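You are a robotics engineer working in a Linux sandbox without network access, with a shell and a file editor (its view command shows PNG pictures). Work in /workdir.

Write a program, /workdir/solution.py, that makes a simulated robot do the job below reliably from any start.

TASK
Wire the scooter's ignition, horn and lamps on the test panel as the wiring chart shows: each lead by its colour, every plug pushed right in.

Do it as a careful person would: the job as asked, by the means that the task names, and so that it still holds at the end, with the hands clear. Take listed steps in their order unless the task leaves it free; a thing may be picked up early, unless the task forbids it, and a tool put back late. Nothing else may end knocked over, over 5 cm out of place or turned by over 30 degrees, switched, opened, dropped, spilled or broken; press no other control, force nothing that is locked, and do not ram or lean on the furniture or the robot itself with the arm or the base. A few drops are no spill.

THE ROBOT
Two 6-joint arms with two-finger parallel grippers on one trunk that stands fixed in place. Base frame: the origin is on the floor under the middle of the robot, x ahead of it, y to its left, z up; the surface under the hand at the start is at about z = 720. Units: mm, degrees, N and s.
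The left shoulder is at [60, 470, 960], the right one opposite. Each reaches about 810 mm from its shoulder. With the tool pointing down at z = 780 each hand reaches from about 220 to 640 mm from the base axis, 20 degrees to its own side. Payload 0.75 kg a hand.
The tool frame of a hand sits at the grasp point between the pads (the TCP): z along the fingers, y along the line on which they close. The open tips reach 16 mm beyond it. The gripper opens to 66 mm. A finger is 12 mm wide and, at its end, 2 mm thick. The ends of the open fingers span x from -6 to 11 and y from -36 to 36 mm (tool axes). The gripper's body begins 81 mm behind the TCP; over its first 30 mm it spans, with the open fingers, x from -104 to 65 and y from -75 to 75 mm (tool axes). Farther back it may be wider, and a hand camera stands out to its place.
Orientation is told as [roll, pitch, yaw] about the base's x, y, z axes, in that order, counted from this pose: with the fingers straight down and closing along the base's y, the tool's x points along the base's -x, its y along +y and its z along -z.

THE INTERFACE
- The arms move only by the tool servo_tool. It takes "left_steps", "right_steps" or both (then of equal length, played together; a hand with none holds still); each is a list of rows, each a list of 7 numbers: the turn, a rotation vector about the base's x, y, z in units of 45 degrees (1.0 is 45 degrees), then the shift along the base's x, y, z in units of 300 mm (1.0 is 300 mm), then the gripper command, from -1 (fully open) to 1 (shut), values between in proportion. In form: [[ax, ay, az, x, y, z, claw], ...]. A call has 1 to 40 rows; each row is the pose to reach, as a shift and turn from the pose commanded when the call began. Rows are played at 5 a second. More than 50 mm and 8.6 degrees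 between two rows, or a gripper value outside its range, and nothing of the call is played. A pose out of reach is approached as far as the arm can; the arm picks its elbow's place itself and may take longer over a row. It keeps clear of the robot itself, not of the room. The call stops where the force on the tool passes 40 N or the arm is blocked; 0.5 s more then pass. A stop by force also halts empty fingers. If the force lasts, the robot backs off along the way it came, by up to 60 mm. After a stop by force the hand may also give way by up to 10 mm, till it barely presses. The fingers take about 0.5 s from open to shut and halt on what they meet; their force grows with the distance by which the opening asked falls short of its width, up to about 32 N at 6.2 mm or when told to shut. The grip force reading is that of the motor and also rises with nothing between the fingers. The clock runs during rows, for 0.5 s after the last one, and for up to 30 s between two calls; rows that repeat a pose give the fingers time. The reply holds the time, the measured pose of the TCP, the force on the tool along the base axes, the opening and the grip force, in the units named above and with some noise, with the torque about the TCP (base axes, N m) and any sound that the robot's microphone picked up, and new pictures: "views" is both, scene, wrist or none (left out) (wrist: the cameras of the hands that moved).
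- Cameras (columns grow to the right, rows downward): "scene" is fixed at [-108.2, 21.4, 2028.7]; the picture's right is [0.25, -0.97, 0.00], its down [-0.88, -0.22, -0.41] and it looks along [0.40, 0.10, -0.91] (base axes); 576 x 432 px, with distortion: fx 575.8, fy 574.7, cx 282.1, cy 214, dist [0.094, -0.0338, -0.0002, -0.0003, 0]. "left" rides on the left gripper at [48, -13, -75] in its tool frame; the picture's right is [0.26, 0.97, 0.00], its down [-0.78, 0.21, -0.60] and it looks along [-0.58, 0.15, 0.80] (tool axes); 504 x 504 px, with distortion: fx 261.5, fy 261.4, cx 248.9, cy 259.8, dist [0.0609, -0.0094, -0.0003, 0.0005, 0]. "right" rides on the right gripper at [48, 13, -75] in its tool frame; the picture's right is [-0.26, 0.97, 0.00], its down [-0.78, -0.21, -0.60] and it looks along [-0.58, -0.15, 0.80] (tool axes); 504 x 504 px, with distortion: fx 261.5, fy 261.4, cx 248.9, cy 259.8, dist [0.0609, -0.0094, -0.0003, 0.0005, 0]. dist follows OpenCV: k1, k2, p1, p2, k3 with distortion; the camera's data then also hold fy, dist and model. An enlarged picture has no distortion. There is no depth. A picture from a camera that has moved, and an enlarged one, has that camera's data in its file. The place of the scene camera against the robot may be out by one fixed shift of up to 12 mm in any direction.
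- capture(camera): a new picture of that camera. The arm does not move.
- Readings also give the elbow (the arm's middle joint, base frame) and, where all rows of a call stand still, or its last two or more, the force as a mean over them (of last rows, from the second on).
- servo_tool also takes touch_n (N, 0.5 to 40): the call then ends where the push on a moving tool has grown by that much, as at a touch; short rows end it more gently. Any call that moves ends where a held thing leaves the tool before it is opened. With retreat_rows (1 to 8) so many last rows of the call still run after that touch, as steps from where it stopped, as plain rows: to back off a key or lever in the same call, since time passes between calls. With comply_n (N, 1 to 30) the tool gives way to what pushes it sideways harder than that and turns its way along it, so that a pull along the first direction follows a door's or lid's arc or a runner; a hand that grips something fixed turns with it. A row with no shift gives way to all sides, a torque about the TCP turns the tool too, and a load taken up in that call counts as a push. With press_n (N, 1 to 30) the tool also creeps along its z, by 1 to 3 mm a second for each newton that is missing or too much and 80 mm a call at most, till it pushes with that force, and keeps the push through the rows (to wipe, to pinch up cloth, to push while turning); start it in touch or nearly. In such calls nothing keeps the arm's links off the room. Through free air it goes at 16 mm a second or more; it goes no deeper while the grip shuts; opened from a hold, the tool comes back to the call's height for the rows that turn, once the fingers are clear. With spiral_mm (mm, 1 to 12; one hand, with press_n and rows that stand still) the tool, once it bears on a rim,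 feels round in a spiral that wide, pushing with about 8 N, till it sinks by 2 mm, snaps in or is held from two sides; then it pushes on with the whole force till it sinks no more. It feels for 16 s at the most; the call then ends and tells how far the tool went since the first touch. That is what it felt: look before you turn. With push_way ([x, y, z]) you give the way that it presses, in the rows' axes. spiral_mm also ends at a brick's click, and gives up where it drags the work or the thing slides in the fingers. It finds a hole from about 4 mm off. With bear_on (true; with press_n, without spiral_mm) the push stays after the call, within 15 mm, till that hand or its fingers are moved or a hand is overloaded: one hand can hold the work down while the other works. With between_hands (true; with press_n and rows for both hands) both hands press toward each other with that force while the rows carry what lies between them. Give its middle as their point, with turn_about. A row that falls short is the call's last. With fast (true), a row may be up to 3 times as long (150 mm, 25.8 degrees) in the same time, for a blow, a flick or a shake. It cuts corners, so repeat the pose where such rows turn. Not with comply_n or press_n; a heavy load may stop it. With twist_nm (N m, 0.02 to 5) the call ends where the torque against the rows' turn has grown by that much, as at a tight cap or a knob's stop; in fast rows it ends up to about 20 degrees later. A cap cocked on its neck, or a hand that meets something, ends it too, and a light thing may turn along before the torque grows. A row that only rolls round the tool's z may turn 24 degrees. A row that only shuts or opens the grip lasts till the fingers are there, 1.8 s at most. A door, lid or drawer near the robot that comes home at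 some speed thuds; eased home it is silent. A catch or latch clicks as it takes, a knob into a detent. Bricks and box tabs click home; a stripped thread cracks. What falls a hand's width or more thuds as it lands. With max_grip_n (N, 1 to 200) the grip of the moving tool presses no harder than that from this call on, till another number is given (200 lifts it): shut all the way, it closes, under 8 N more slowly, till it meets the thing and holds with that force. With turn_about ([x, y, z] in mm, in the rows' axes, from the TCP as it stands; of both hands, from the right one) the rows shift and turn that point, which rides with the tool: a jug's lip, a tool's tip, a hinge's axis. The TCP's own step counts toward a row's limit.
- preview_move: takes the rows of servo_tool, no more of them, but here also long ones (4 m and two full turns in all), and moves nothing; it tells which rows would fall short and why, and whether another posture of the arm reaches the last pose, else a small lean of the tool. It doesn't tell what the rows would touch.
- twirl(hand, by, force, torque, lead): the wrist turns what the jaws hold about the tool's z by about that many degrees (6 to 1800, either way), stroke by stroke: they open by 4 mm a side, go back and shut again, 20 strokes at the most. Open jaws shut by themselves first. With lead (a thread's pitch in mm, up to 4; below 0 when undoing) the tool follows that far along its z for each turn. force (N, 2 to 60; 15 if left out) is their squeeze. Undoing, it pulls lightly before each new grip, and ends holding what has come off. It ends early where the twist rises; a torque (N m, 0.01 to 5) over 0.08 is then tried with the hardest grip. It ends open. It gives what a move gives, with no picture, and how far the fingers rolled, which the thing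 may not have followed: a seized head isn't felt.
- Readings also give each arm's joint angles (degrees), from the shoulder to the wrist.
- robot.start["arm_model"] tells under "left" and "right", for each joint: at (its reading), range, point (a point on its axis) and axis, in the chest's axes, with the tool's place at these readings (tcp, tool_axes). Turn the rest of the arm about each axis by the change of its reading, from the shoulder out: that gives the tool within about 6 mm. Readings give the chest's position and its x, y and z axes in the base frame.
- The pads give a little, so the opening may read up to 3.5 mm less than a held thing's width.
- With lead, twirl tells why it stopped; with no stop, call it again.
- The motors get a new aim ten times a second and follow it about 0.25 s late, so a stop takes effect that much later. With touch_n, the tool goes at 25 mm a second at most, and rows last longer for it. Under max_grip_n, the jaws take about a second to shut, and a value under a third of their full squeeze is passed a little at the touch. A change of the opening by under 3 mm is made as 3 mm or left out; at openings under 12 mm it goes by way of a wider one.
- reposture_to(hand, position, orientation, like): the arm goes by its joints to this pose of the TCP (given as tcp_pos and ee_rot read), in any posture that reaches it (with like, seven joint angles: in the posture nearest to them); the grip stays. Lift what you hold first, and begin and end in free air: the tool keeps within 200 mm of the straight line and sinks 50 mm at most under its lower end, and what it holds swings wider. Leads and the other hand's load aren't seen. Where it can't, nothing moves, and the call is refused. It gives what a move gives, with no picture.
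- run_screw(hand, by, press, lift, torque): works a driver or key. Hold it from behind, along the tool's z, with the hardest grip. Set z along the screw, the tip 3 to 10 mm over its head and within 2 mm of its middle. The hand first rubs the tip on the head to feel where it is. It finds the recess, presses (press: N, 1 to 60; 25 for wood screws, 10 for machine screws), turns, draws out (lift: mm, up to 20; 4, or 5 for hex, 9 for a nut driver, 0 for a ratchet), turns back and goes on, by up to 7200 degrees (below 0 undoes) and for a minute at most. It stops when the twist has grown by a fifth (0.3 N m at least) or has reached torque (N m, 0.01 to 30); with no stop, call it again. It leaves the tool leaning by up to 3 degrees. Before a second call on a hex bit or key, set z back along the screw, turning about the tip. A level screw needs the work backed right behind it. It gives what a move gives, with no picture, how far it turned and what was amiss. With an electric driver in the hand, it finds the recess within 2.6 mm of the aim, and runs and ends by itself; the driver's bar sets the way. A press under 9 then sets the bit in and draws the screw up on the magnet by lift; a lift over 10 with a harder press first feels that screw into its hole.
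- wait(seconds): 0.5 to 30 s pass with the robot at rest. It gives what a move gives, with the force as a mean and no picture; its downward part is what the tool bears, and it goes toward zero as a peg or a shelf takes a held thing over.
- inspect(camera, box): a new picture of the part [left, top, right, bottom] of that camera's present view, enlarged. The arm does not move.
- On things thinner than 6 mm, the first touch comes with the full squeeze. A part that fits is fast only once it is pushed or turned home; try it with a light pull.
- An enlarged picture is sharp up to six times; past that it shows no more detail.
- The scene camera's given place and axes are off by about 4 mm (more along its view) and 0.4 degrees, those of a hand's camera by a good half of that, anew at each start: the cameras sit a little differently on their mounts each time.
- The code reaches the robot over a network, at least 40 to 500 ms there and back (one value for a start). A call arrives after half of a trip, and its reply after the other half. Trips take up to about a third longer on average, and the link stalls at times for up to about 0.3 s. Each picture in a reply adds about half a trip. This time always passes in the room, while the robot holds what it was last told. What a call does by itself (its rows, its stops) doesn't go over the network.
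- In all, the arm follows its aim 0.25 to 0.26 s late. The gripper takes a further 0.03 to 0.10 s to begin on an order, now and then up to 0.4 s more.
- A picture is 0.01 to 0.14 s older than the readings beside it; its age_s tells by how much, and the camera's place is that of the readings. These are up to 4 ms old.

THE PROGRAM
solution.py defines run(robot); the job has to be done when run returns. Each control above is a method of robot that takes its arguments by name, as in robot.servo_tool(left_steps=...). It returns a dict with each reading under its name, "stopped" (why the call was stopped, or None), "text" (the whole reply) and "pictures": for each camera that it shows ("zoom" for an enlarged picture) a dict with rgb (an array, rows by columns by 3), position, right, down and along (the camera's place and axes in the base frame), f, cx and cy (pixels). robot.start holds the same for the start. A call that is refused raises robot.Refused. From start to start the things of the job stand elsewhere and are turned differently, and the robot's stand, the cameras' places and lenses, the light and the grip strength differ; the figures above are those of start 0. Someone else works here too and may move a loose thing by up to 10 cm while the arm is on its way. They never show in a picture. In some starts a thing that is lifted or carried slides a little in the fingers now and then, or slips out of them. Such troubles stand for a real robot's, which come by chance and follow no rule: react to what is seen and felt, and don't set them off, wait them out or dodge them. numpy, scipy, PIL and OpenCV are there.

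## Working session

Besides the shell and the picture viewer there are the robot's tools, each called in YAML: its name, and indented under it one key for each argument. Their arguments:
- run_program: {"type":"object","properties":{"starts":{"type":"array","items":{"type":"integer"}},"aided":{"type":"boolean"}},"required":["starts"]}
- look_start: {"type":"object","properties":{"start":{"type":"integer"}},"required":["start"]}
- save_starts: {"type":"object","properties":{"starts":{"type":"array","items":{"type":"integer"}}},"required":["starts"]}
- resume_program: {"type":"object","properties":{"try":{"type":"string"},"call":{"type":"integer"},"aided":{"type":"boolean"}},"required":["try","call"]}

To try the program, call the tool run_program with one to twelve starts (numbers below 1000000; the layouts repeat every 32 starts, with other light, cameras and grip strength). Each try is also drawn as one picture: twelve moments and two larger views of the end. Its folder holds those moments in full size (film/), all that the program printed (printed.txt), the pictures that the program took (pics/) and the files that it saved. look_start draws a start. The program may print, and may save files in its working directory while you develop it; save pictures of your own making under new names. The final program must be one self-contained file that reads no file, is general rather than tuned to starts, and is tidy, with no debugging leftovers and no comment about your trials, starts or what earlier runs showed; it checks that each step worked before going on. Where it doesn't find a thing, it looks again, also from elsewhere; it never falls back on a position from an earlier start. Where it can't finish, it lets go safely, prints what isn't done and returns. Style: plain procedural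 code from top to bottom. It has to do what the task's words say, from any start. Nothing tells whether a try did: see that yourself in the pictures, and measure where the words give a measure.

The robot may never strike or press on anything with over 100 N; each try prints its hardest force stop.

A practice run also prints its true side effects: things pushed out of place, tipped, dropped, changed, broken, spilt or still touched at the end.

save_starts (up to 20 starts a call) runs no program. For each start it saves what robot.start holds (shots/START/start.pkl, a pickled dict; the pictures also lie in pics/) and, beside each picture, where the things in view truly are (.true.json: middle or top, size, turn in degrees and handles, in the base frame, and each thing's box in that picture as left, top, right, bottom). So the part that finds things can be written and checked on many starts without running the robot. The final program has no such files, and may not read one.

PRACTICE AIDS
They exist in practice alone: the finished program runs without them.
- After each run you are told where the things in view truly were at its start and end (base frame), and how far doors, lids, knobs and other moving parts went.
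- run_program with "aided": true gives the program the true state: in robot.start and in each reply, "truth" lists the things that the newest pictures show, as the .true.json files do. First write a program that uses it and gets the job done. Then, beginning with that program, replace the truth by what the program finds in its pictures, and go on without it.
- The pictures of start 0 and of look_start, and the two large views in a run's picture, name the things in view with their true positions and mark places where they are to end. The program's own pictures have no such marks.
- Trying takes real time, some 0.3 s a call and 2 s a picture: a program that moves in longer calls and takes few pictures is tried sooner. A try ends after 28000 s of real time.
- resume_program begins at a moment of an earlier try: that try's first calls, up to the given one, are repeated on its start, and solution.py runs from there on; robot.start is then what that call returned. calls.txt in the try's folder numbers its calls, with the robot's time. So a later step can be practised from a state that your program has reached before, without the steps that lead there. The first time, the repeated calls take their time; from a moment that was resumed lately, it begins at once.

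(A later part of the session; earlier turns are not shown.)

View /workdir/tmp/m.png

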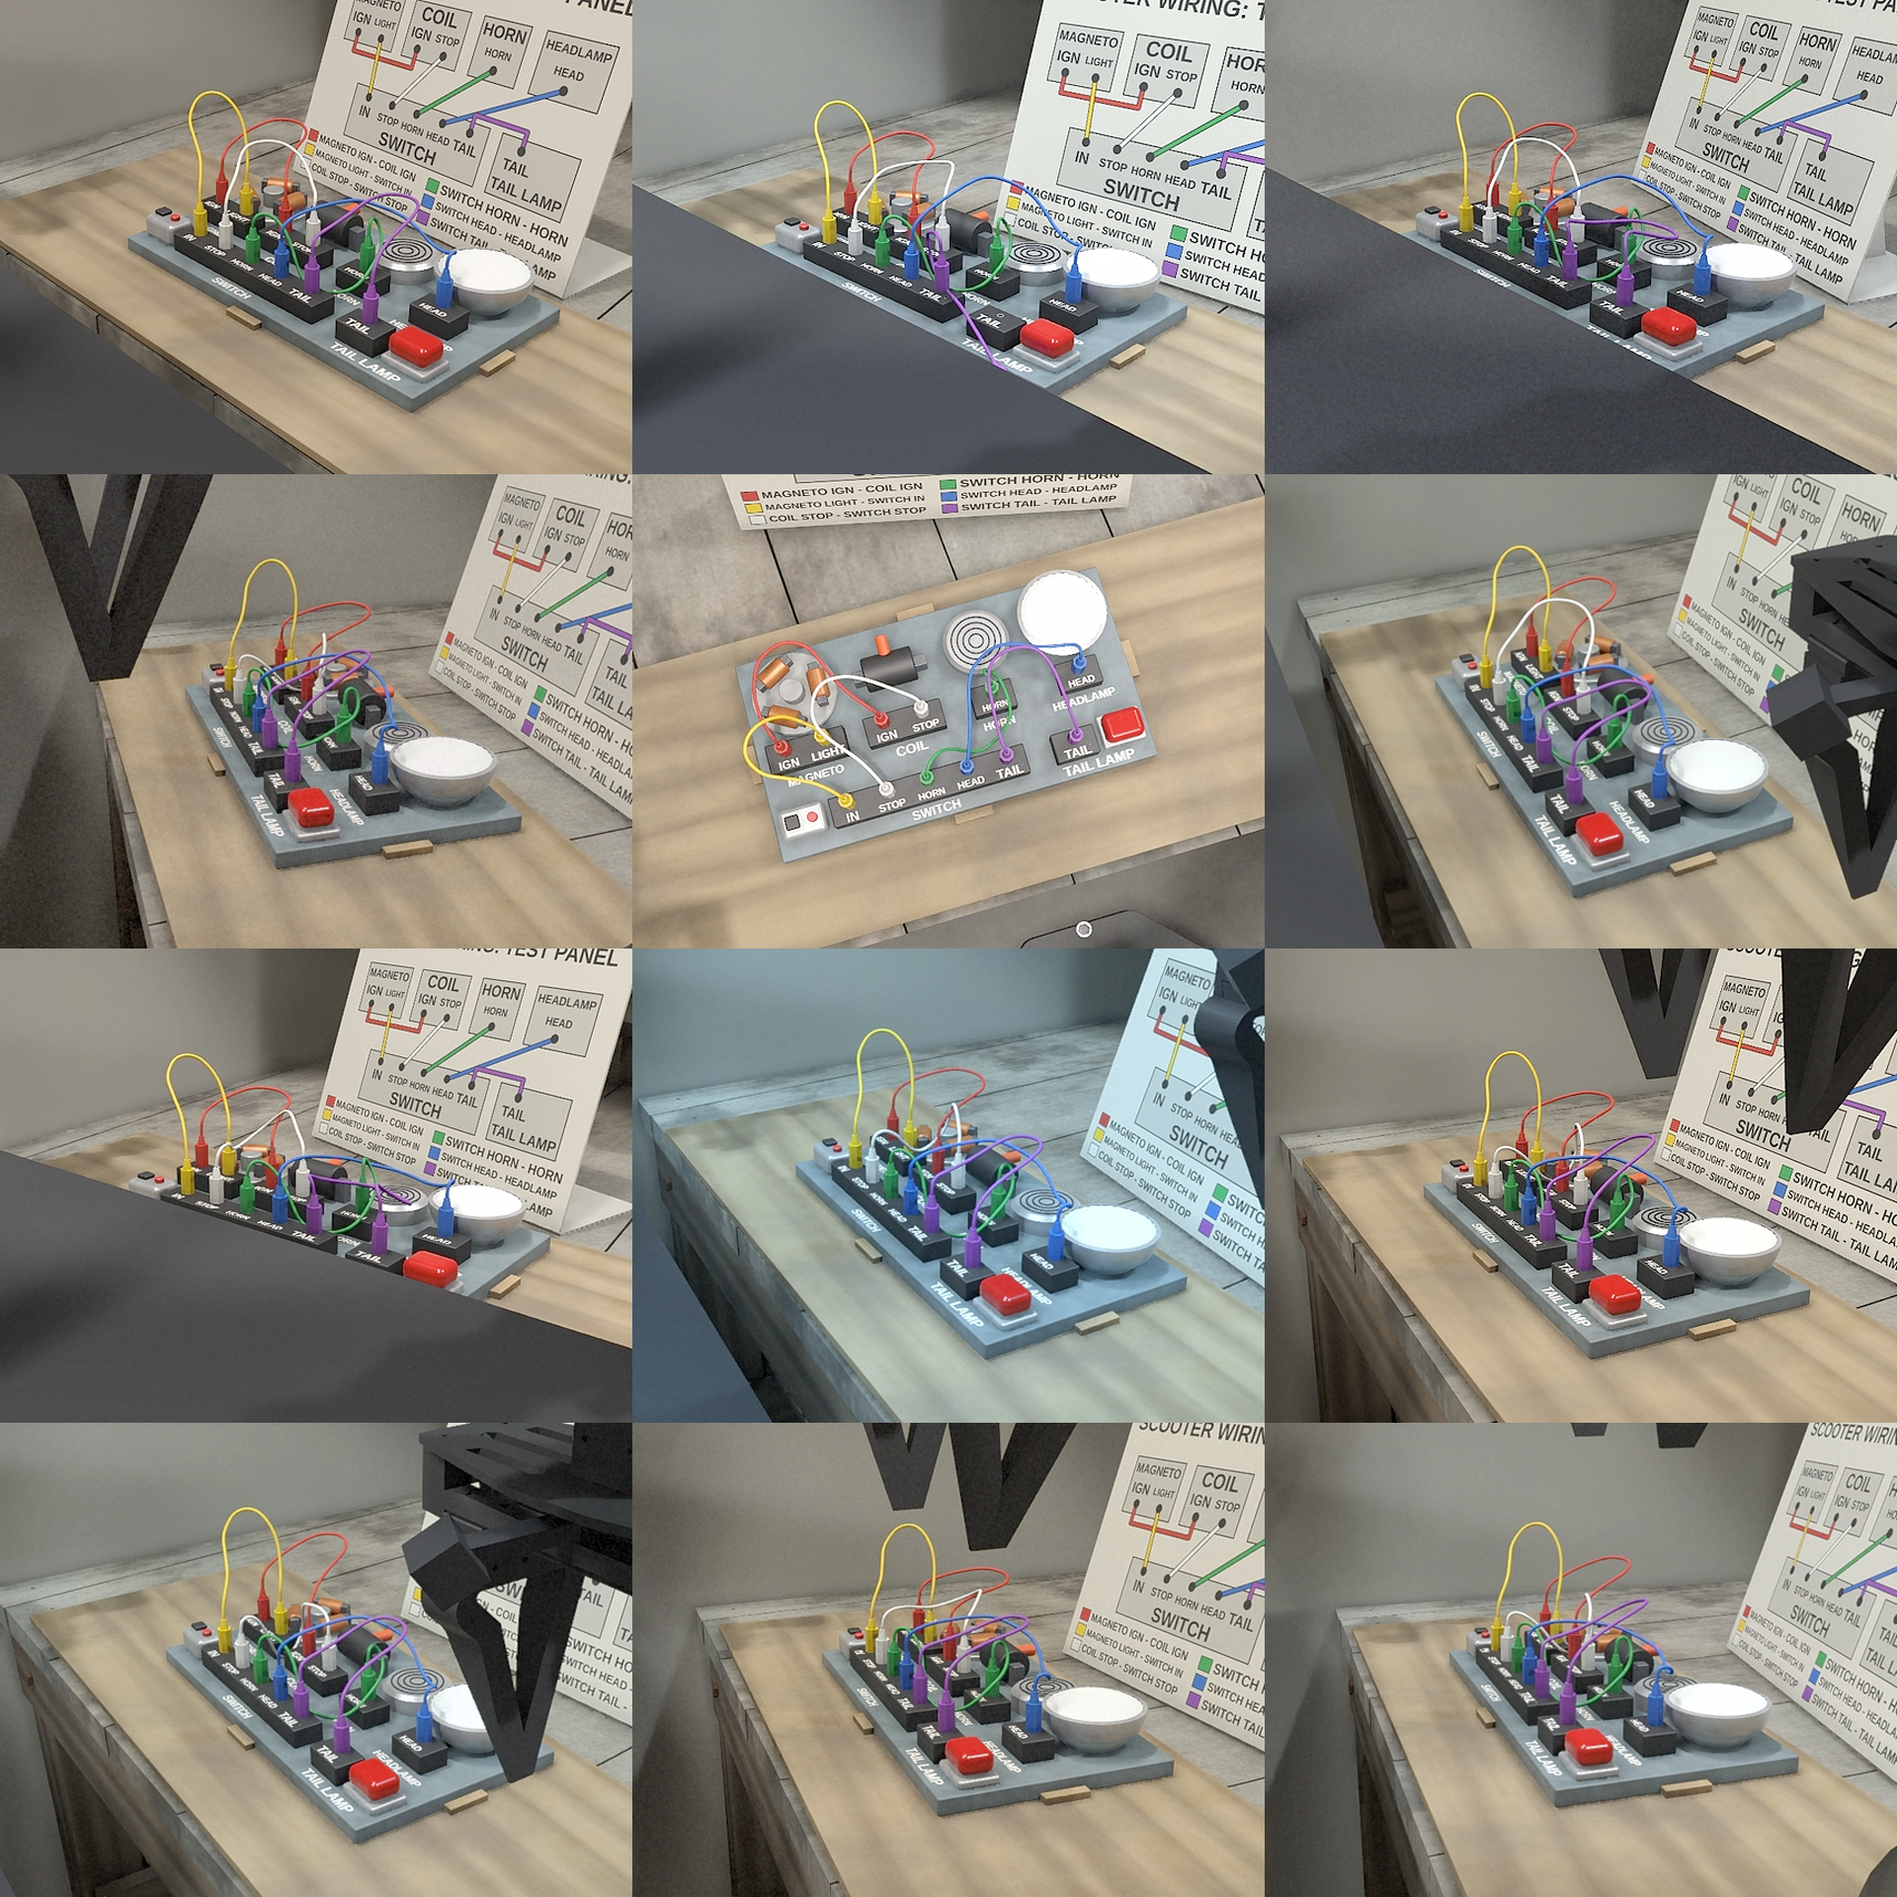

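```bash
cd /workdir; cat t54.py; python3 t54.py "SWITCH TAIL" 'runs/051*'; awk '/RESULT blue SWITCH HEAD/{f=1} f' runs/051_start334/printed.txt | grep -v -E " wave | scene " | head -60 | cut -c1-260
```

```text
exec(open('/workdir/lib.py').read())
import sys,glob
name=sys.argv[1]; ims=[]
for d in sorted(glob.glob(sys.argv[2] if len(sys.argv)>2 else 'runs/04[04]*')):
    run=d.split('/')[1]; last=None; shorts=[]; seen=None
    for l in open(d+'/printed.txt'):
        w=l.split()
        if l.startswith('RESULT'):
            if name in l: break
            last=None; shorts=[]; seen=None
        elif len(w)>3 and w[2]=='over': last=w[3]; hand=w[1]
        elif len(w)>3 and w[2]=='insertion': head=w[4]
        elif len(w)>3 and w[2]=='short': shorts.append(w[3])
    if last is None: continue
    pic=load(run,last); S=220; im=cv2.resize(bright(pic['rgb']),(S,S),interpolation=cv2.INTER_AREA)
    cv2.putText(im,f"{run[9:]} {hand}{head} {state['x'][3]:.0f},{state['x'][4]:.0f}",(3,14),0,0.45,(0,255,255),1); cv2.putText(im,' '.join(shorts),(3,30),0,0.45,(0,255,255),1); ims.append((state['x'][4],im))
sheet([i for _,i in sorted(ims,key=lambda a:a[0])],7)
RESULT blue SWITCH HEAD True -0.41
dumped SWITCH_HEAD at 966.8
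 978.3 r overlook p138 [-71.0 -252.1 -28.1] 11 | -65 -245 144 q 53 24 85 0 72 -3 g 65.9
 978.3 r plug p139 purple 1.00 0.92 [-69.2 -251.9 -27.9] [0.01 1.00 -0.03] | -66 -245 143 q 53 24 85 0 72 -3 g 65.9
 978.3 r plug p140 purple 0.99 0.92 [-116.9 -252.0 -27.3] [-0.00 1.00 -0.03] | -66 -245 143 q 53 24 85 0 72 -3 g 65.9
 978.3 l options  ((5.07, right), (4.16, right)) | -80 293 267 q -8 -19 115 1 86 -7 g 25.5
 978.3 r grasp  5.07 (32, 50, 0, 0) [-69.2 -251.9 -27.9] 89.71 | -66 -245 143 q 53 24 85 0 72 -3 g 65.9
 990.7 r plug p141 purple 0.89 0.92 [-68.3 -252.6 -27.8] [0.00 1.00 -0.03] | -70 -267 23 q 40 26 120 73 30 63 g 31.8
 993.4 r plug p142 purple 0.86 0.92 [-68.3 -252.1 -28.1] [0.00 1.00 -0.02] | -70 -265 -11 q 40 32 120 87 29 48 g 31.8
 997.5 r down  [-0.06 0.43 -0.18 0.13 0.62 0.07] | -68 -262 -19 q 40 35 119 91 30 42 g 31.8
1001.2 r held p143 0.84 1.83 True [2.5 0.1 13.8] 50.04 | -67 -263 9 q 40 30 120 83 30 52 g 12.6
1015.1 r insertion  2.29 100 | -90 -119 135 q 62 37 65 5 69 147 g 12.6
1024.1 r held p144 0.74 0.39 True [2.4 0.1 14.3] 49.77 | -67 -55 58 q 54 47 75 59 40 -91 g 12.6
1027.1 r over p145 11 | -66 -53 48 q 54 47 78 68 37 -101 g 12.6
1027.1 r held p146 0.83 0.24 True [2.4 0.1 14.4] 50.55 | -66 -54 48 q 54 47 78 68 37 -101 g 12.6
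1027.1 r ACROSS  | -66 -54 48 q 54 47 78 68 37 -101 g 12.6
1048.0 r insertion  2.37 95 | -91 -94 136 q 63 42 55 4 74 148 g 12.6
1057.2 r held p147 0.72 0.13 True [2.4 0.1 14.4] 50.71 | -67 -57 61 q 55 44 80 63 35 -91 g 12.6
1060.2 r over p148 12 | -66 -53 47 q 55 46 82 74 32 -104 g 12.6
1060.2 r held p149 0.83 0.06 True [2.4 0.1 14.5] 50.61 | -66 -53 47 q 55 46 82 74 32 -104 g 12.6
1067.2 r enter  [0.1 0.5 5.9] [-0.5 0.0 3.3] [-0.46 0.33 -0.40] [0.2 1.0 -1.2] | -66 -54 36 q 55 47 81 75 32 -104 g 12.6
1077.6 r pushed  B 3 [0.5 0.2 -5.3] 5  4 [0.3 0.4 -8.4] 8  9 [0.2 0.5 -11.5] 12  13 [-0.1 0.4 -11.9] 13  | -66 -55 26 q 55 48 82 78 31 -107 g 12.6
1079.0 r held p150 0.73 0.66 True [2.5 0.1 14.0] 48.46 | -66 -55 25 q 55 48 82 78 31 -107 g 12.6
1083.6 r plug p151 standing 0.00 0.69 [-67.3 -45.1 14.2] [0.03 -0.01 -1.00] | -65 -65 42 q 54 45 84 76 32 -106 g 25.5
1083.6 r short  1.64 | -65 -65 42 q 54 45 84 76 32 -106 g 25.5
1105.8 r pushed  B 12 [1.9 1.7 29.0] 12  17 [0.3 1.7 28.7] 18  22 [0.3 1.8 28.4] 23  25 [0.1 1.8 28.2] 26 * 25 [0.3 1.6 28.1] 27 * | -68 -50 45 q 55 47 82 80 32 -109 g 6.3
1110.5 r plug p152 standing 0.00 0.66 [-67.8 -44.8 14.1] [0.03 -0.01 -1.00] | -65 -59 64 q 54 43 85 79 33 -108 g 26.3
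1110.5 r short  1.74 | -65 -59 64 q 54 43 85 79 33 -108 g 26.3
1110.5 r withdraw  32.00 | -65 -59 64 q 54 43 85 79 33 -108 g 26.3
RESULT purple SWITCH TAIL True 1.74
dumped SWITCH_TAIL at 1114.9
1122.7 r overlook p154 [-138.0 -220.0 -36.0] 27 | -132 -212 149 q 63 21 88 -1 71 -3 g 65.9
1122.7 r plug p155 purple 0.99 0.92 [-115.8 -162.8 -24.1] [-0.39 -0.84 -0.38] | -132 -212 149 q 63 21 88 -1 71 -3 g 65.9
1122.7 l options  ((inf, left)) | -82 293 268 q -8 -20 115 1 86 -7 g 25.5
RESULT purple TAIL LAMP TAIL False None
dumped TAIL_LAMP_TAIL at 1122.7
1136.0 l panel p157 35 [0.0 -0.0 0.9 394.9 143.3 767.8] | -113 55 141 q -52 6 113 2 62 0 g 65.5
1145.5 r overlook p158 [-115.8 -162.8 -24.1] 28 | -114 -157 145 q 64 33 69 0 79 -3 g 65.9
1145.5 r plug p159 purple 0.99 0.96 [-115.9 -162.7 -23.1] [-0.39 -0.84 -0.38] | -114 -157 145 q 64 33 69 0 79 -3 g 65.9
1145.5 l options  ((inf, left)) | -80 295 262 q -8 -20 116 2 84 -7 g 65.5
RESULT purple TAIL LAMP TAIL False None
dumped TAIL_LAMP_TAIL at 1145.5
1156.8 l panel p161 35 [0.0 -0.0 0.9 394.9 143.2 767.8] | -114 54 141 q -52 6 113 2 62 0 g 65.5
1160.4 l check p162 -100 0 17 | -57 -70 183 q -56 18 88 3 60 -1 g 65.5
1160.4 l plug p163 standing 0.00 0.74 [1.2 -49.9 12.9] [0.00 0.00 -1.00] | -57 -70 183 q -56 18 88 3 60 -1 g 65.5
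1160.4 l checked  HORN HORN 0.78 | -57 -70 183 q -56 18 88 3 60 -1 g 65.5
1160.4 l plug p164 standing 0.00 0.84 [1.3 -140.0 12.7] [0.00 0.01 -1.00] | -57 -70 183 q -56 18 88 3 60 -1 g 65.5
1160.4 l checked  HEADLAMP HEAD 0.48 | -57 -70 183 q -56 18 88 3 60 -1 g 65.5
1160.4 l plug p165 standing 0.00 0.78 [-67.5 -44.9 14.8] [0.03 -0.00 -1.00] | -57 -70 183 q -56 18 88 3 60 -1 g 65.5
1160.4 l checked  SWITCH TAIL -0.44 | -57 -70 183 q -56 18 88 3 60 -1 g 65.5
1165.9 l check p166 0 0 26 | -60 27 193 q -49 2 108 2 54 0 g 65.5
1165.9 l plug p167 standing 0.00 0.79 [0.9 62.3 13.6] [0.00 -0.01 -1.00] | -60 27 193 q -49 2 108 2 54 0 g 65.5
1165.9 l checked  COIL IGN 0.98 | -60 27 193 q -49 2 108 2 54 0 g 65.5
1165.9 l plug p168 standing 0.00 0.82 [0.5 22.4 14.3] [0.01 0.00 -1.00] | -60 27 193 q -49 2 108 2 54 0 g 65.5
1165.9 l checked  COIL STOP 0.69 | -60 27 193 q -49 2 108 2 54 0 g 65.5
1165.9 l plug p169 standing 0.00 0.70 [-66.7 35.0 12.0] [0.01 -0.00 -1.00] | -60 27 193 q -49 2 108 2 54 0 g 65.5
1165.9 l checked  SWITCH HORN 0.28 | -60 27 193 q -49 2 108 2 54 0 g 65.5
1165.9 l plug p170 standing 0.00 0.87 [-66.6 -5.0 11.8] [0.00 -0.00 -1.00] | -60 27 193 q -49 2 108 2 54 0 g 65.5
1165.9 l checked  SWITCH HEAD -0.03 | -60 27 193 q -49 2 108 2 54 0 g 65.5
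1172.4 l check p171 110 0 30 | -66 132 192 q -37 -11 123 3 53 -1 g 65.5
```

View /workdir/tmp/m.png

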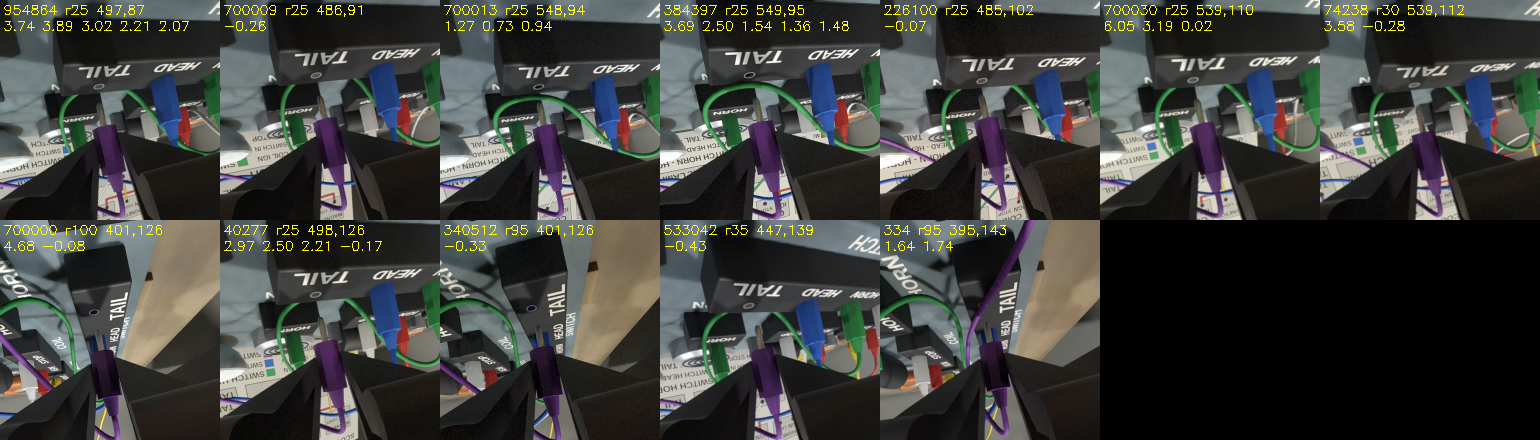

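```bash
cd /workdir; for s in 384397 954864 700013; do echo == $s; awk '/RESULT blue SWITCH HEAD/{f=1} /check p/{f=0} f' runs/051_start$s/printed.txt | grep -E "insertion|pushed|short|RESULT|enter|STOP|standing|grasp" | cut -c1-300; done; grep "checked  SWITCH TAIL" runs/051*/printed.txt | cut -c1-100
```

```text
== 384397
RESULT blue SWITCH HEAD True -0.77
 824.4 r grasp  3.54 (32, 56, 0, 0) [-69.0 -253.0 -28.8] 89.95 | -61 -247 140 q 36 41 57 1 84 1 g 65.8
 854.9 r insertion  0.76 25 | -94 -116 137 q 50 47 48 -5 76 134 g 12.9
 867.5 r enter  [-0.2 -0.2 6.3] [-0.1 -0.7 3.4] [-0.33 -0.73 -0.60] [0.9 0.3 -2.7] | -77 -50 33 q 59 53 76 -90 29 112 g 12.9
 882.8 r pushed  B 3 [0.7 -0.5 -4.8] 7  4 [0.2 -0.8 -7.6] 8  9 [0.3 -0.6 -9.3] 13  13 [0.0 -0.9 -9.6] 16  17 [-1.4 -0.9 -11.2] 19  20 [-2.3 -0.8 -13.5] 20  22 [-2.2 -0.4 -14.5] 21  | -78 -51 21 q 59 54 75 -92 29 112 g 12.9
 887.1 r plug p158 standing 0.00 0.83 [-68.5 -45.2 16.5] [0.04 0.02 -1.00] | -89 -56 36 q 60 50 79 -91 29 112 g 25.8
 887.1 r short  3.69 | -89 -56 36 q 60 50 79 -91 29 112 g 25.8
 909.6 r pushed  B 12 [0.9 -0.8 31.2] 15  17 [-0.1 -1.2 30.7] 20  22 [-0.3 -1.3 30.6] 24  25 [-0.3 -1.4 29.7] 26  27 [-0.3 -1.5 29.6] 31  28 [-0.5 -1.7 29.4] 31  28 [-0.6 -1.3 28.9] 30  | -74 -49 44 q 59 52 77 -97 30 115 g 6.7
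 913.4 r plug p159 standing 0.00 0.74 [-68.0 -45.4 15.4] [0.03 0.02 -1.00] | -82 -53 61 q 60 49 80 -96 30 114 g 25.5
 913.4 r short  2.50 | -82 -53 61 q 60 49 80 -96 30 114 g 25.5
 936.0 r pushed  B 12 [0.7 -0.9 28.8] 13  17 [0.5 -0.8 28.2] 19  22 [0.1 -0.9 28.1] 23  25 [0.0 -1.0 28.1] 27  27 [-0.1 -1.1 27.8] 26  28 [-0.2 -1.1 27.7] 29  28 [-0.2 -1.2 27.6] 31  | -74 -49 43 q 59 52 78 -104 31 120 g 6.7
 939.7 r plug p160 standing 0.00 0.78 [-67.9 -44.8 14.3] [0.03 -0.01 -1.00] | -82 -54 59 q 60 49 81 -103 32 120 g 25.8
 939.7 r short  1.54 | -82 -54 59 q 60 49 81 -103 32 120 g 25.8
 961.7 r pushed  B 12 [-0.2 -0.3 28.6] 12  17 [-0.3 -0.4 28.5] 19  22 [-1.1 -0.7 28.3] 23  25 [-1.1 -0.8 28.3] 26  27 [-1.4 -0.9 28.2] 30  28 [-1.2 -0.9 28.0] 32  28 [-1.3 -0.9 28.0] 30  | -76 -50 43 q 60 53 79 -108 33 123 g 7.0
 965.6 r plug p161 standing 0.00 0.81 [-67.9 -44.9 14.1] [0.04 -0.00 -1.00] | -85 -54 58 q 60 50 82 -107 34 123 g 26.0
 965.6 r short  1.36 | -85 -54 58 q 60 50 82 -107 34 123 g 26.0
 988.0 r pushed  B 12 [0.1 -1.0 28.5] 14  17 [0.2 -0.9 28.2] 19  22 [-0.1 -1.2 28.2] 23  25 [-0.1 -1.7 28.5] 31  27 [-0.2 -1.8 28.4] 30  28 [-0.3 -1.7 28.1] 30  28 [-0.4 -1.7 27.9] 30  | -75 -50 42 q 59 53 80 -116 35 130 g 6.7
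 991.9 r plug p162 standing 0.00 0.73 [-67.9 -44.8 14.2] [0.03 -0.00 -1.00] | -87 -54 56 q 60 50 84 -116 36 131 g 25.8
 991.9 r short  1.48 | -87 -54 56 q 60 50 84 -116 36 131 g 25.8
RESULT purple SWITCH TAIL True 1.48
1002.0 r grasp  0.34 (32, 50, -12, 0) [-93.1 -209.9 -16.8] -130.31 | -131 -236 149 q 42 28 77 2 76 2 g 65.8
1015.8 r insertion  0.25 15 | -91 -210 23 q 37 47 70 12 64 -24 g 12.9
1025.6 r enter  [0.7 2.5 9.4] [-0.1 -0.7 4.4] [-0.1 -1.2 -0.5] [0.9 0.5 -2.9] | -73 -117 33 q 56 46 84 -72 32 101 g 12.9
1036.6 r pushed  B 3 [-0.0 -0.5 -6.8] 4  9 [-0.1 -0.7 -10.1] 10  13 [-0.7 -0.5 -12.5] 10  17 [-1.1 -0.5 -14.1] 12 * 17 [-1.1 -0.4 -14.1] 15 * | -73 -118 21 q 55 47 84 -73 30 101 g 12.9
1040.0 r plug p172 standing 0.00 0.84 [-67.4 -115.0 12.1] [0.01 0.00 -1.00] | -82 -121 40 q 56 44 87 -71 30 99 g 25.8
1040.0 r short  -0.60 | -82 -121 40 q 56 44 87 -71 30 99 g 25.8
RESULT purple TAIL LAMP TAIL True -0.60
1047.8 r plug p174 standing 0.00 0.74 [-67.6 -45.0 14.1] [0.02 0.00 -1.00] | -84 -53 41 q 60 52 71 -63 34 90 g 25.8
1047.8 r short  1.39 | -84 -53 41 q 60 52 71 -63 34 90 g 25.8
1069.6 r pushed  B 12 [0.7 -1.2 28.4] 13  17 [0.1 -1.5 28.6] 17  22 [0.0 -1.6 28.6] 24  25 [-0.1 -1.6 28.5] 26  27 [-0.1 -1.8 28.4] 31  28 [-0.1 -1.7 28.2] 31  28 [-0.1 -1.8 27.5] 30  | -71 -48 44 q 59 53 69 -69 33 94 g 6.4
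1073.1 r plug p175 standing 0.00 0.74 [-67.9 -45.0 14.3] [0.03 0.00 -1.00] | -81 -50 62 q 60 50 72 -69 34 94 g 26.6
1073.1 r short  1.29 | -81 -50 62 q 60 50 72 -69 34 94 g 26.6
1095.3 r pushed  B 12 [0.8 -1.6 29.7] 11  17 [0.7 -1.8 29.8] 16  22 [0.8 -1.9 29.7] 23  25 [0.8 -2.1 29.6] 27  27 [0.7 -2.3 29.5] 30  28 [0.6 -2.3 29.0] 31  28 [0.7 -2.3 28.6] 31  | -71 -48 45 q 59 53 70 -74 32 98 g 6.2
1099.0 r plug p176 standing 0.00 0.71 [-68.0 -45.3 14.5] [0.04 0.02 -1.00] | -81 -49 63 q 60 50 73 -73 33 97 g 26.3
1099.0 r short  1.42 | -81 -49 63 q 60 50 73 -73 33 97 g 26.3
1120.9 r pushed  B 12 [0.9 -1.0 28.5] 12  17 [-0.1 -1.5 28.6] 16  22 [0.1 -1.6 28.5] 25  25 [-0.0 -1.7 28.4] 28  27 [0.0 -1.8 28.3] 30  28 [-0.1 -1.5 27.6] 32  28 [-0.0 -1.5 27.3] 29  | -73 -48 43 q 60 53 72 -80 33 102 g 6.7
1124.3 r plug p177 standing 0.00 0.77 [-67.9 -44.8 14.1] [0.03 -0.01 -1.00] | -81 -51 62 q 60 50 75 -80 33 103 g 25.8
1124.3 r short  1.26 | -81 -51 62 q 60 50 75 -80 33 103 g 25.8
1146.2 r pushed  B 12 [0.8 -0.8 29.3] 15  17 [0.2 -1.3 29.0] 19  22 [0.3 -1.3 28.9] 25  25 [0.3 -1.4 28.8] 29  27 [0.0 -1.5 28.5] 31  28 [-0.2 -1.7 28.5] 32  28 [-0.2 -1.6 27.9] 31  | -73 -48 44 q 60 53 74 -87 33 106 g 6.7
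1149.7 r plug p178 standing 0.00 0.74 [-67.9 -45.0 14.0] [0.03 0.00 -1.00] | -85 -50 57 q 61 50 77 -86 34 106 g 25.5
1149.7 r short  1.13 | -85 -50 57 q 61 50 77 -86 34 106 g 25.5
== 954864
RESULT blue SWITCH HEAD True -0.04
 884.0 r grasp  2.28 (32, 56, 0, 0) [-69.7 -252.6 -28.0] 90.14 | -63 -245 144 q 40 29 77 1 74 2 g 65.8
 914.7 r insertion  0.15 25 | -91 -115 135 q 51 44 52 3 81 144 g 12.6
 930.1 r enter  [-1.0 -0.0 1.2] [0.6 -0.4 1.6] [1.5 1.0 -0.1] [-0.4 1.2 -2.8] | -78 -49 32 q 65 48 85 -92 31 120 g 12.6
 948.1 r pushed  B 3 [-0.1 1.1 -4.4] 5  4 [0.3 0.4 -5.8] 6  5 [0.2 0.5 -7.7] 9  9 [-0.2 0.6 -8.7] 11  13 [-1.2 0.9 -10.2] 15  17 [-1.8 1.3 -11.2] 19  20 [-2.0 1.1 -12.3] 19  22 [-3.3 1.9 -15.1] 20  | -80 -50 19 q 65 49 85 -94 31 121 g 12.6
 952.4 r plug p152 standing 0.00 0.83 [-68.2 -45.2 16.5] [0.04 0.01 -1.00] | -88 -55 38 q 65 46 88 -93 32 120 g 25.5
 952.4 r short  3.74 | -88 -55 38 q 65 46 88 -93 32 120 g 25.5
 975.5 r pushed  B 12 [0.7 -0.0 29.9] 12  17 [-0.2 0.1 30.0] 17  22 [-0.2 -0.0 29.8] 25  25 [-0.2 -0.2 29.7] 29  27 [-0.7 -0.3 29.5] 29  28 [-0.7 -0.4 29.3] 31  28 [-0.5 -0.3 29.2] 29  | -74 -49 45 q 64 47 88 -103 32 129 g 6.3
 979.2 r plug p153 standing 0.00 0.77 [-68.1 -45.8 16.9] [0.03 0.03 -1.00] | -82 -54 64 q 65 43 91 -101 32 128 g 26.2
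 979.2 r short  3.89 | -82 -54 64 q 65 43 91 -101 32 128 g 26.2
1002.9 r pushed  B 12 [1.1 -0.9 30.2] 12  17 [0.2 -0.2 30.0] 18  22 [0.3 -0.3 29.9] 23  25 [0.4 -0.1 29.7] 28  27 [0.4 0.1 29.4] 30  28 [0.0 -0.1 28.9] 32  28 [-0.0 0.0 28.6] 29  | -75 -49 44 q 64 47 90 -113 33 137 g 6.3
1006.5 r plug p154 standing 0.00 0.72 [-68.4 -45.4 16.0] [0.04 0.03 -1.00] | -83 -54 60 q 65 44 93 -112 34 137 g 26.2
1006.5 r short  3.02 | -83 -54 60 q 65 44 93 -112 34 137 g 26.2
1029.4 r pushed  B 12 [1.5 -0.1 30.9] 13  17 [1.1 -0.1 30.5] 18  22 [1.0 -0.0 30.3] 27  25 [0.8 -0.8 30.1] 26  27 [0.8 -0.6 30.0] 28  28 [0.7 -0.5 29.7] 31  28 [0.7 -0.7 29.4] 30  | -74 -49 44 q 64 47 91 -120 34 141 g 5.9
1033.1 r plug p155 standing 0.00 0.75 [-67.8 -45.6 15.0] [0.02 0.03 -1.00] | -82 -55 61 q 64 44 94 -119 34 140 g 25.9
1033.1 r short  2.21 | -82 -55 61 q 64 44 94 -119 34 140 g 25.9
1053.6 r pushed  B 12 [2.2 -1.0 31.6] 13  17 [1.9 -0.8 31.4] 19  22 [1.7 -0.9 31.5] 24  25 [1.7 -0.9 31.4] 24  27 [2.0 -1.2 31.1] 29  28 [2.0 -1.2 31.0] 32  | -73 -49 45 q 63 47 92 -124 35 144 g 4.9
1057.2 r plug p156 standing 0.00 0.81 [-67.6 -45.5 14.8] [0.02 0.03 -1.00] | -81 -55 61 q 64 44 95 -123 35 144 g 26.2
1057.2 r short  2.07 | -81 -55 61 q 64 44 95 -123 35 144 g 26.2
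RESULT purple SWITCH TAIL True 2.07
1067.6 r grasp  0.24 (32, 50, -12, 0) [-93.7 -210.9 -16.6] -131.39 | -131 -236 149 q 46 20 91 1 69 3 g 66.1
1083.6 r insertion  2.91 15 | -89 -212 24 q 41 38 86 12 54 -20 g 12.6
1099.2 r enter  [-0.9 -0.6 2.6] [0.1 -0.7 2.5] [0.66 0.03 -0.96] [-0.1 1.2 -2.7] | -76 -117 31 q 62 41 95 -81 33 116 g 12.6
1108.2 r pushed  B 3 [-0.0 0.8 -6.4] 5  4 [-0.0 0.7 -9.0] 8  9 [0.3 0.5 -9.6] 12  13 [-0.6 0.7 -12.7] 11  | -76 -116 21 q 62 43 94 -81 34 115 g 12.6
1119.2 r plug p167 standing 0.00 0.76 [-67.4 -114.4 14.2] [-0.01 -0.02 -1.00] | -88 -123 38 q 63 39 98 -81 34 118 g 25.5
1119.2 r short  1.66 | -88 -123 38 q 63 39 98 -81 34 118 g 25.5
1130.6 r pushed  B 12 [-0.3 0.1 27.5] 12 * 25 [-0.1 0.3 27.0] 24 * | -72 -116 44 q 62 40 95 -82 34 119 g 6.3
1134.3 r plug p168 standing 0.00 0.78 [-67.2 -115.0 12.4] [0.00 0.00 -1.00] | -80 -118 64 q 63 37 97 -80 35 117 g 26.2
1134.3 r short  -0.21 | -80 -118 64 q 63 37 97 -80 35 117 g 26.2
RESULT purple TAIL LAMP TAIL True -0.21
1142.9 r plug p170 standing 0.00 0.84 [-67.1 -45.8 14.4] [0.00 -0.00 -1.00] | -84 -52 39 q 65 47 82 -72 34 104 g 26.2
1142.9 r short  1.82 | -84 -52 39 q 65 47 82 -72 34 104 g 26.2
1158.7 r pushed  B 12 [0.6 -0.2 28.1] 11  17 [0.0 -0.5 27.4] 17  22 [-0.2 -0.7 26.3] 22 * 25 [0.0 -0.9 25.8] 24 * | -71 -48 43 q 64 48 80 -74 33 106 g 5.9
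1162.3 r plug p171 standing 0.00 0.82 [-67.7 -45.4 12.8] [0.02 0.02 -1.00] | -79 -48 63 q 65 45 82 -74 34 106 g 26.2
1162.3 r short  -0.20 | -79 -48 63 q 65 45 82 -74 34 106 g 26.2
== 700013
RESULT blue SWITCH HEAD True -0.90
1026.0 r grasp  2.93 (32, 56, 0, 0) [-67.9 -252.5 -28.2] 90.32 | -62 -249 155 q 36 39 58 2 85 1 g 66.1
1055.1 r insertion  0.74 25 | -96 -117 136 q 50 45 50 -5 74 135 g 12.6
1066.4 r enter  [-0.5 -1.3 3.2] [-0.77 0.10 0.97] [0.0 1.1 -0.9] [0.3 1.3 -1.4] | -77 -49 35 q 59 52 75 -85 29 106 g 12.6
1077.6 r pushed  B 3 [0.5 0.8 -6.4] 4  4 [0.5 0.9 -9.2] 8  9 [0.2 0.9 -11.4] 12  13 [-0.5 0.6 -13.0] 13 * 17 [-0.5 0.4 -13.0] 20 * | -77 -49 23 q 59 54 74 -86 30 108 g 12.6
1081.1 r plug p169 standing 0.00 0.80 [-68.2 -45.4 14.1] [0.04 0.01 -1.00] | -86 -56 39 q 60 50 78 -85 30 108 g 25.8
1081.1 r short  1.27 | -86 -56 39 q 60 50 78 -85 30 108 g 25.8
1103.1 r pushed  B 12 [1.2 -0.1 27.8] 13  17 [0.9 -0.4 27.7] 18  22 [0.9 -0.6 27.7] 23  25 [0.8 -0.8 27.7] 26  27 [0.9 -0.8 27.6] 29  28 [1.0 -0.8 27.5] 30  28 [1.0 -0.8 27.4] 30  | -73 -48 43 q 59 52 76 -96 31 118 g 6.2
1106.8 r plug p170 standing 0.00 0.78 [-67.9 -45.4 13.6] [0.03 0.01 -1.00] | -81 -53 61 q 60 49 80 -97 31 119 g 26.3
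1106.8 r short  0.73 | -81 -53 61 q 60 49 80 -97 31 119 g 26.3
1120.5 r pushed  B 12 [-0.3 0.1 26.0] 12  17 [-0.5 0.4 25.8] 16  22 [-1.2 0.4 24.7] 22  | -76 -49 40 q 59 53 77 -99 31 122 g 12.6
1123.8 r plug p171 standing 0.00 0.78 [-67.9 -45.4 13.8] [0.03 0.02 -1.00] | -83 -54 56 q 60 49 81 -100 32 123 g 25.5
1123.8 r short  0.94 | -83 -54 56 q 60 49 81 -100 32 123 g 25.5
RESULT purple SWITCH TAIL True 0.94
1133.4 r grasp  0.27 (32, 50, -7, 0) [-96.0 -210.9 -16.7] -131.32 | -129 -239 149 q 41 28 77 2 76 1 g 65.5
1146.2 r insertion  0.23 15 | -95 -211 24 q 39 45 72 8 62 -16 g 12.6
1159.0 r enter  [-0.2 1.5 5.9] [-0.6 0.5 2.7] [-0.65 0.06 -0.06] [0.5 1.6 -2.1] | -76 -116 34 q 56 46 85 -74 32 104 g 12.6
1165.8 r pushed  B 3 [0.4 0.7 -6.5] 4  9 [-0.4 0.8 -12.7] 9 * 17 [-0.5 0.7 -14.3] 16 * | -76 -117 22 q 56 47 84 -75 32 105 g 12.6
1169.3 r plug p181 standing 0.00 0.84 [-67.4 -115.0 12.4] [0.01 0.00 -1.00] | -84 -122 38 q 57 44 87 -74 33 105 g 25.8
1169.3 r short  -0.27 | -84 -122 38 q 57 44 87 -74 33 105 g 25.8
RESULT purple TAIL LAMP TAIL True -0.27
1177.1 r plug p183 standing 0.00 0.81 [-67.6 -45.2 13.7] [0.02 0.01 -1.00] | -85 -54 37 q 60 52 71 -64 34 91 g 25.8
1177.1 r short  1.04 | -85 -54 37 q 60 52 71 -64 34 91 g 25.8
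1195.1 r pushed  B 12 [2.7 -0.9 31.8] 14  17 [2.1 -1.1 31.4] 17  22 [2.0 -1.4 31.3] 25  25 [2.1 -1.4 31.2] 28  27 [2.2 -1.4 31.1] 30  | -70 -47 48 q 59 53 70 -69 32 95 g 4.2
1198.8 r plug p184 standing 0.00 0.76 [-67.6 -45.4 13.5] [0.02 0.02 -1.00] | -78 -51 66 q 59 49 73 -69 32 96 g 26.3
1198.8 r short  0.59 | -78 -51 66 q 59 49 73 -69 32 96 g 26.3
1219.1 r pushed  B 12 [1.3 -1.0 30.2] 11  17 [1.2 -1.4 30.2] 17  22 [1.0 -1.8 30.1] 23  25 [0.6 -1.9 30.0] 25  27 [0.9 -2.0 29.6] 27  28 [1.0 -2.0 29.6] 28  | -71 -48 46 q 59 52 72 -79 31 105 g 5.0
1223.0 r plug p185 standing 0.00 0.80 [-67.4 -45.4 12.7] [0.02 0.02 -1.00] | -81 -51 63 q 60 49 75 -79 32 105 g 26.0
1223.0 r short  0.00 | -81 -51 63 q 60 49 75 -79 32 105 g 26.0
runs/051_start226100/printed.txt:1278.6 r checked  SWITCH TAIL 0.75 | -57 -128 184 q 51 37 57 0 71 2
runs/051_start334/printed.txt:1160.4 l checked  SWITCH TAIL -0.44 | -57 -70 183 q -56 18 88 3 60 -1 
runs/051_start334/printed.txt:1220.8 l checked  SWITCH TAIL -0.36 | -56 -69 183 q -56 18 89 3 60 0 g
runs/051_start334/printed.txt:1281.5 l checked  SWITCH TAIL -0.38 | -55 -70 183 q -56 18 88 3 60 0 g
runs/051_start340512/printed.txt: 933.6 r checked  SWITCH TAIL 0.26 | -55 -132 185 q 60 30 69 -2 67 
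runs/051_start384397/printed.txt:1158.2 r checked  SWITCH TAIL 1.33 | -93 -155 175 q 45 25 82 3 44 1
runs/051_start40277/printed.txt:1346.8 r checked  SWITCH TAIL 0.66 | -57 -129 185 q 53 44 43 -5 77 1
runs/051_start533042/printed.txt: 934.2 r checked  SWITCH TAIL 0.38 | -56 -129 185 q 58 39 54 -4 72 
runs/051_start700000/printed.txt: 926.6 r checked  SWITCH TAIL 0.44 | -55 -132 185 q 60 30 69 -2 67 
runs/051_start700009/printed.txt:1096.2 r checked  SWITCH TAIL 0.50 | -58 -128 185 q 50 35 60 -1 70 
runs/051_start700013/printed.txt:1231.7 r checked  SWITCH TAIL 0.07 | -91 -157 174 q 45 25 82 4 44 0
runs/051_start700030/printed.txt:1268.2 r checked  SWITCH TAIL 0.65 | -89 -159 172 q 47 26 81 0 44 3
runs/051_start74238/printed.txt:1388.5 r checked  SWITCH TAIL 0.36 | -89 -157 171 q 47 28 79 -1 45 5
runs/051_start954864/printed.txt:1171.2 r checked  SWITCH TAIL -0.18 | -56 -126 188 q 48 35 59 1 71 
```

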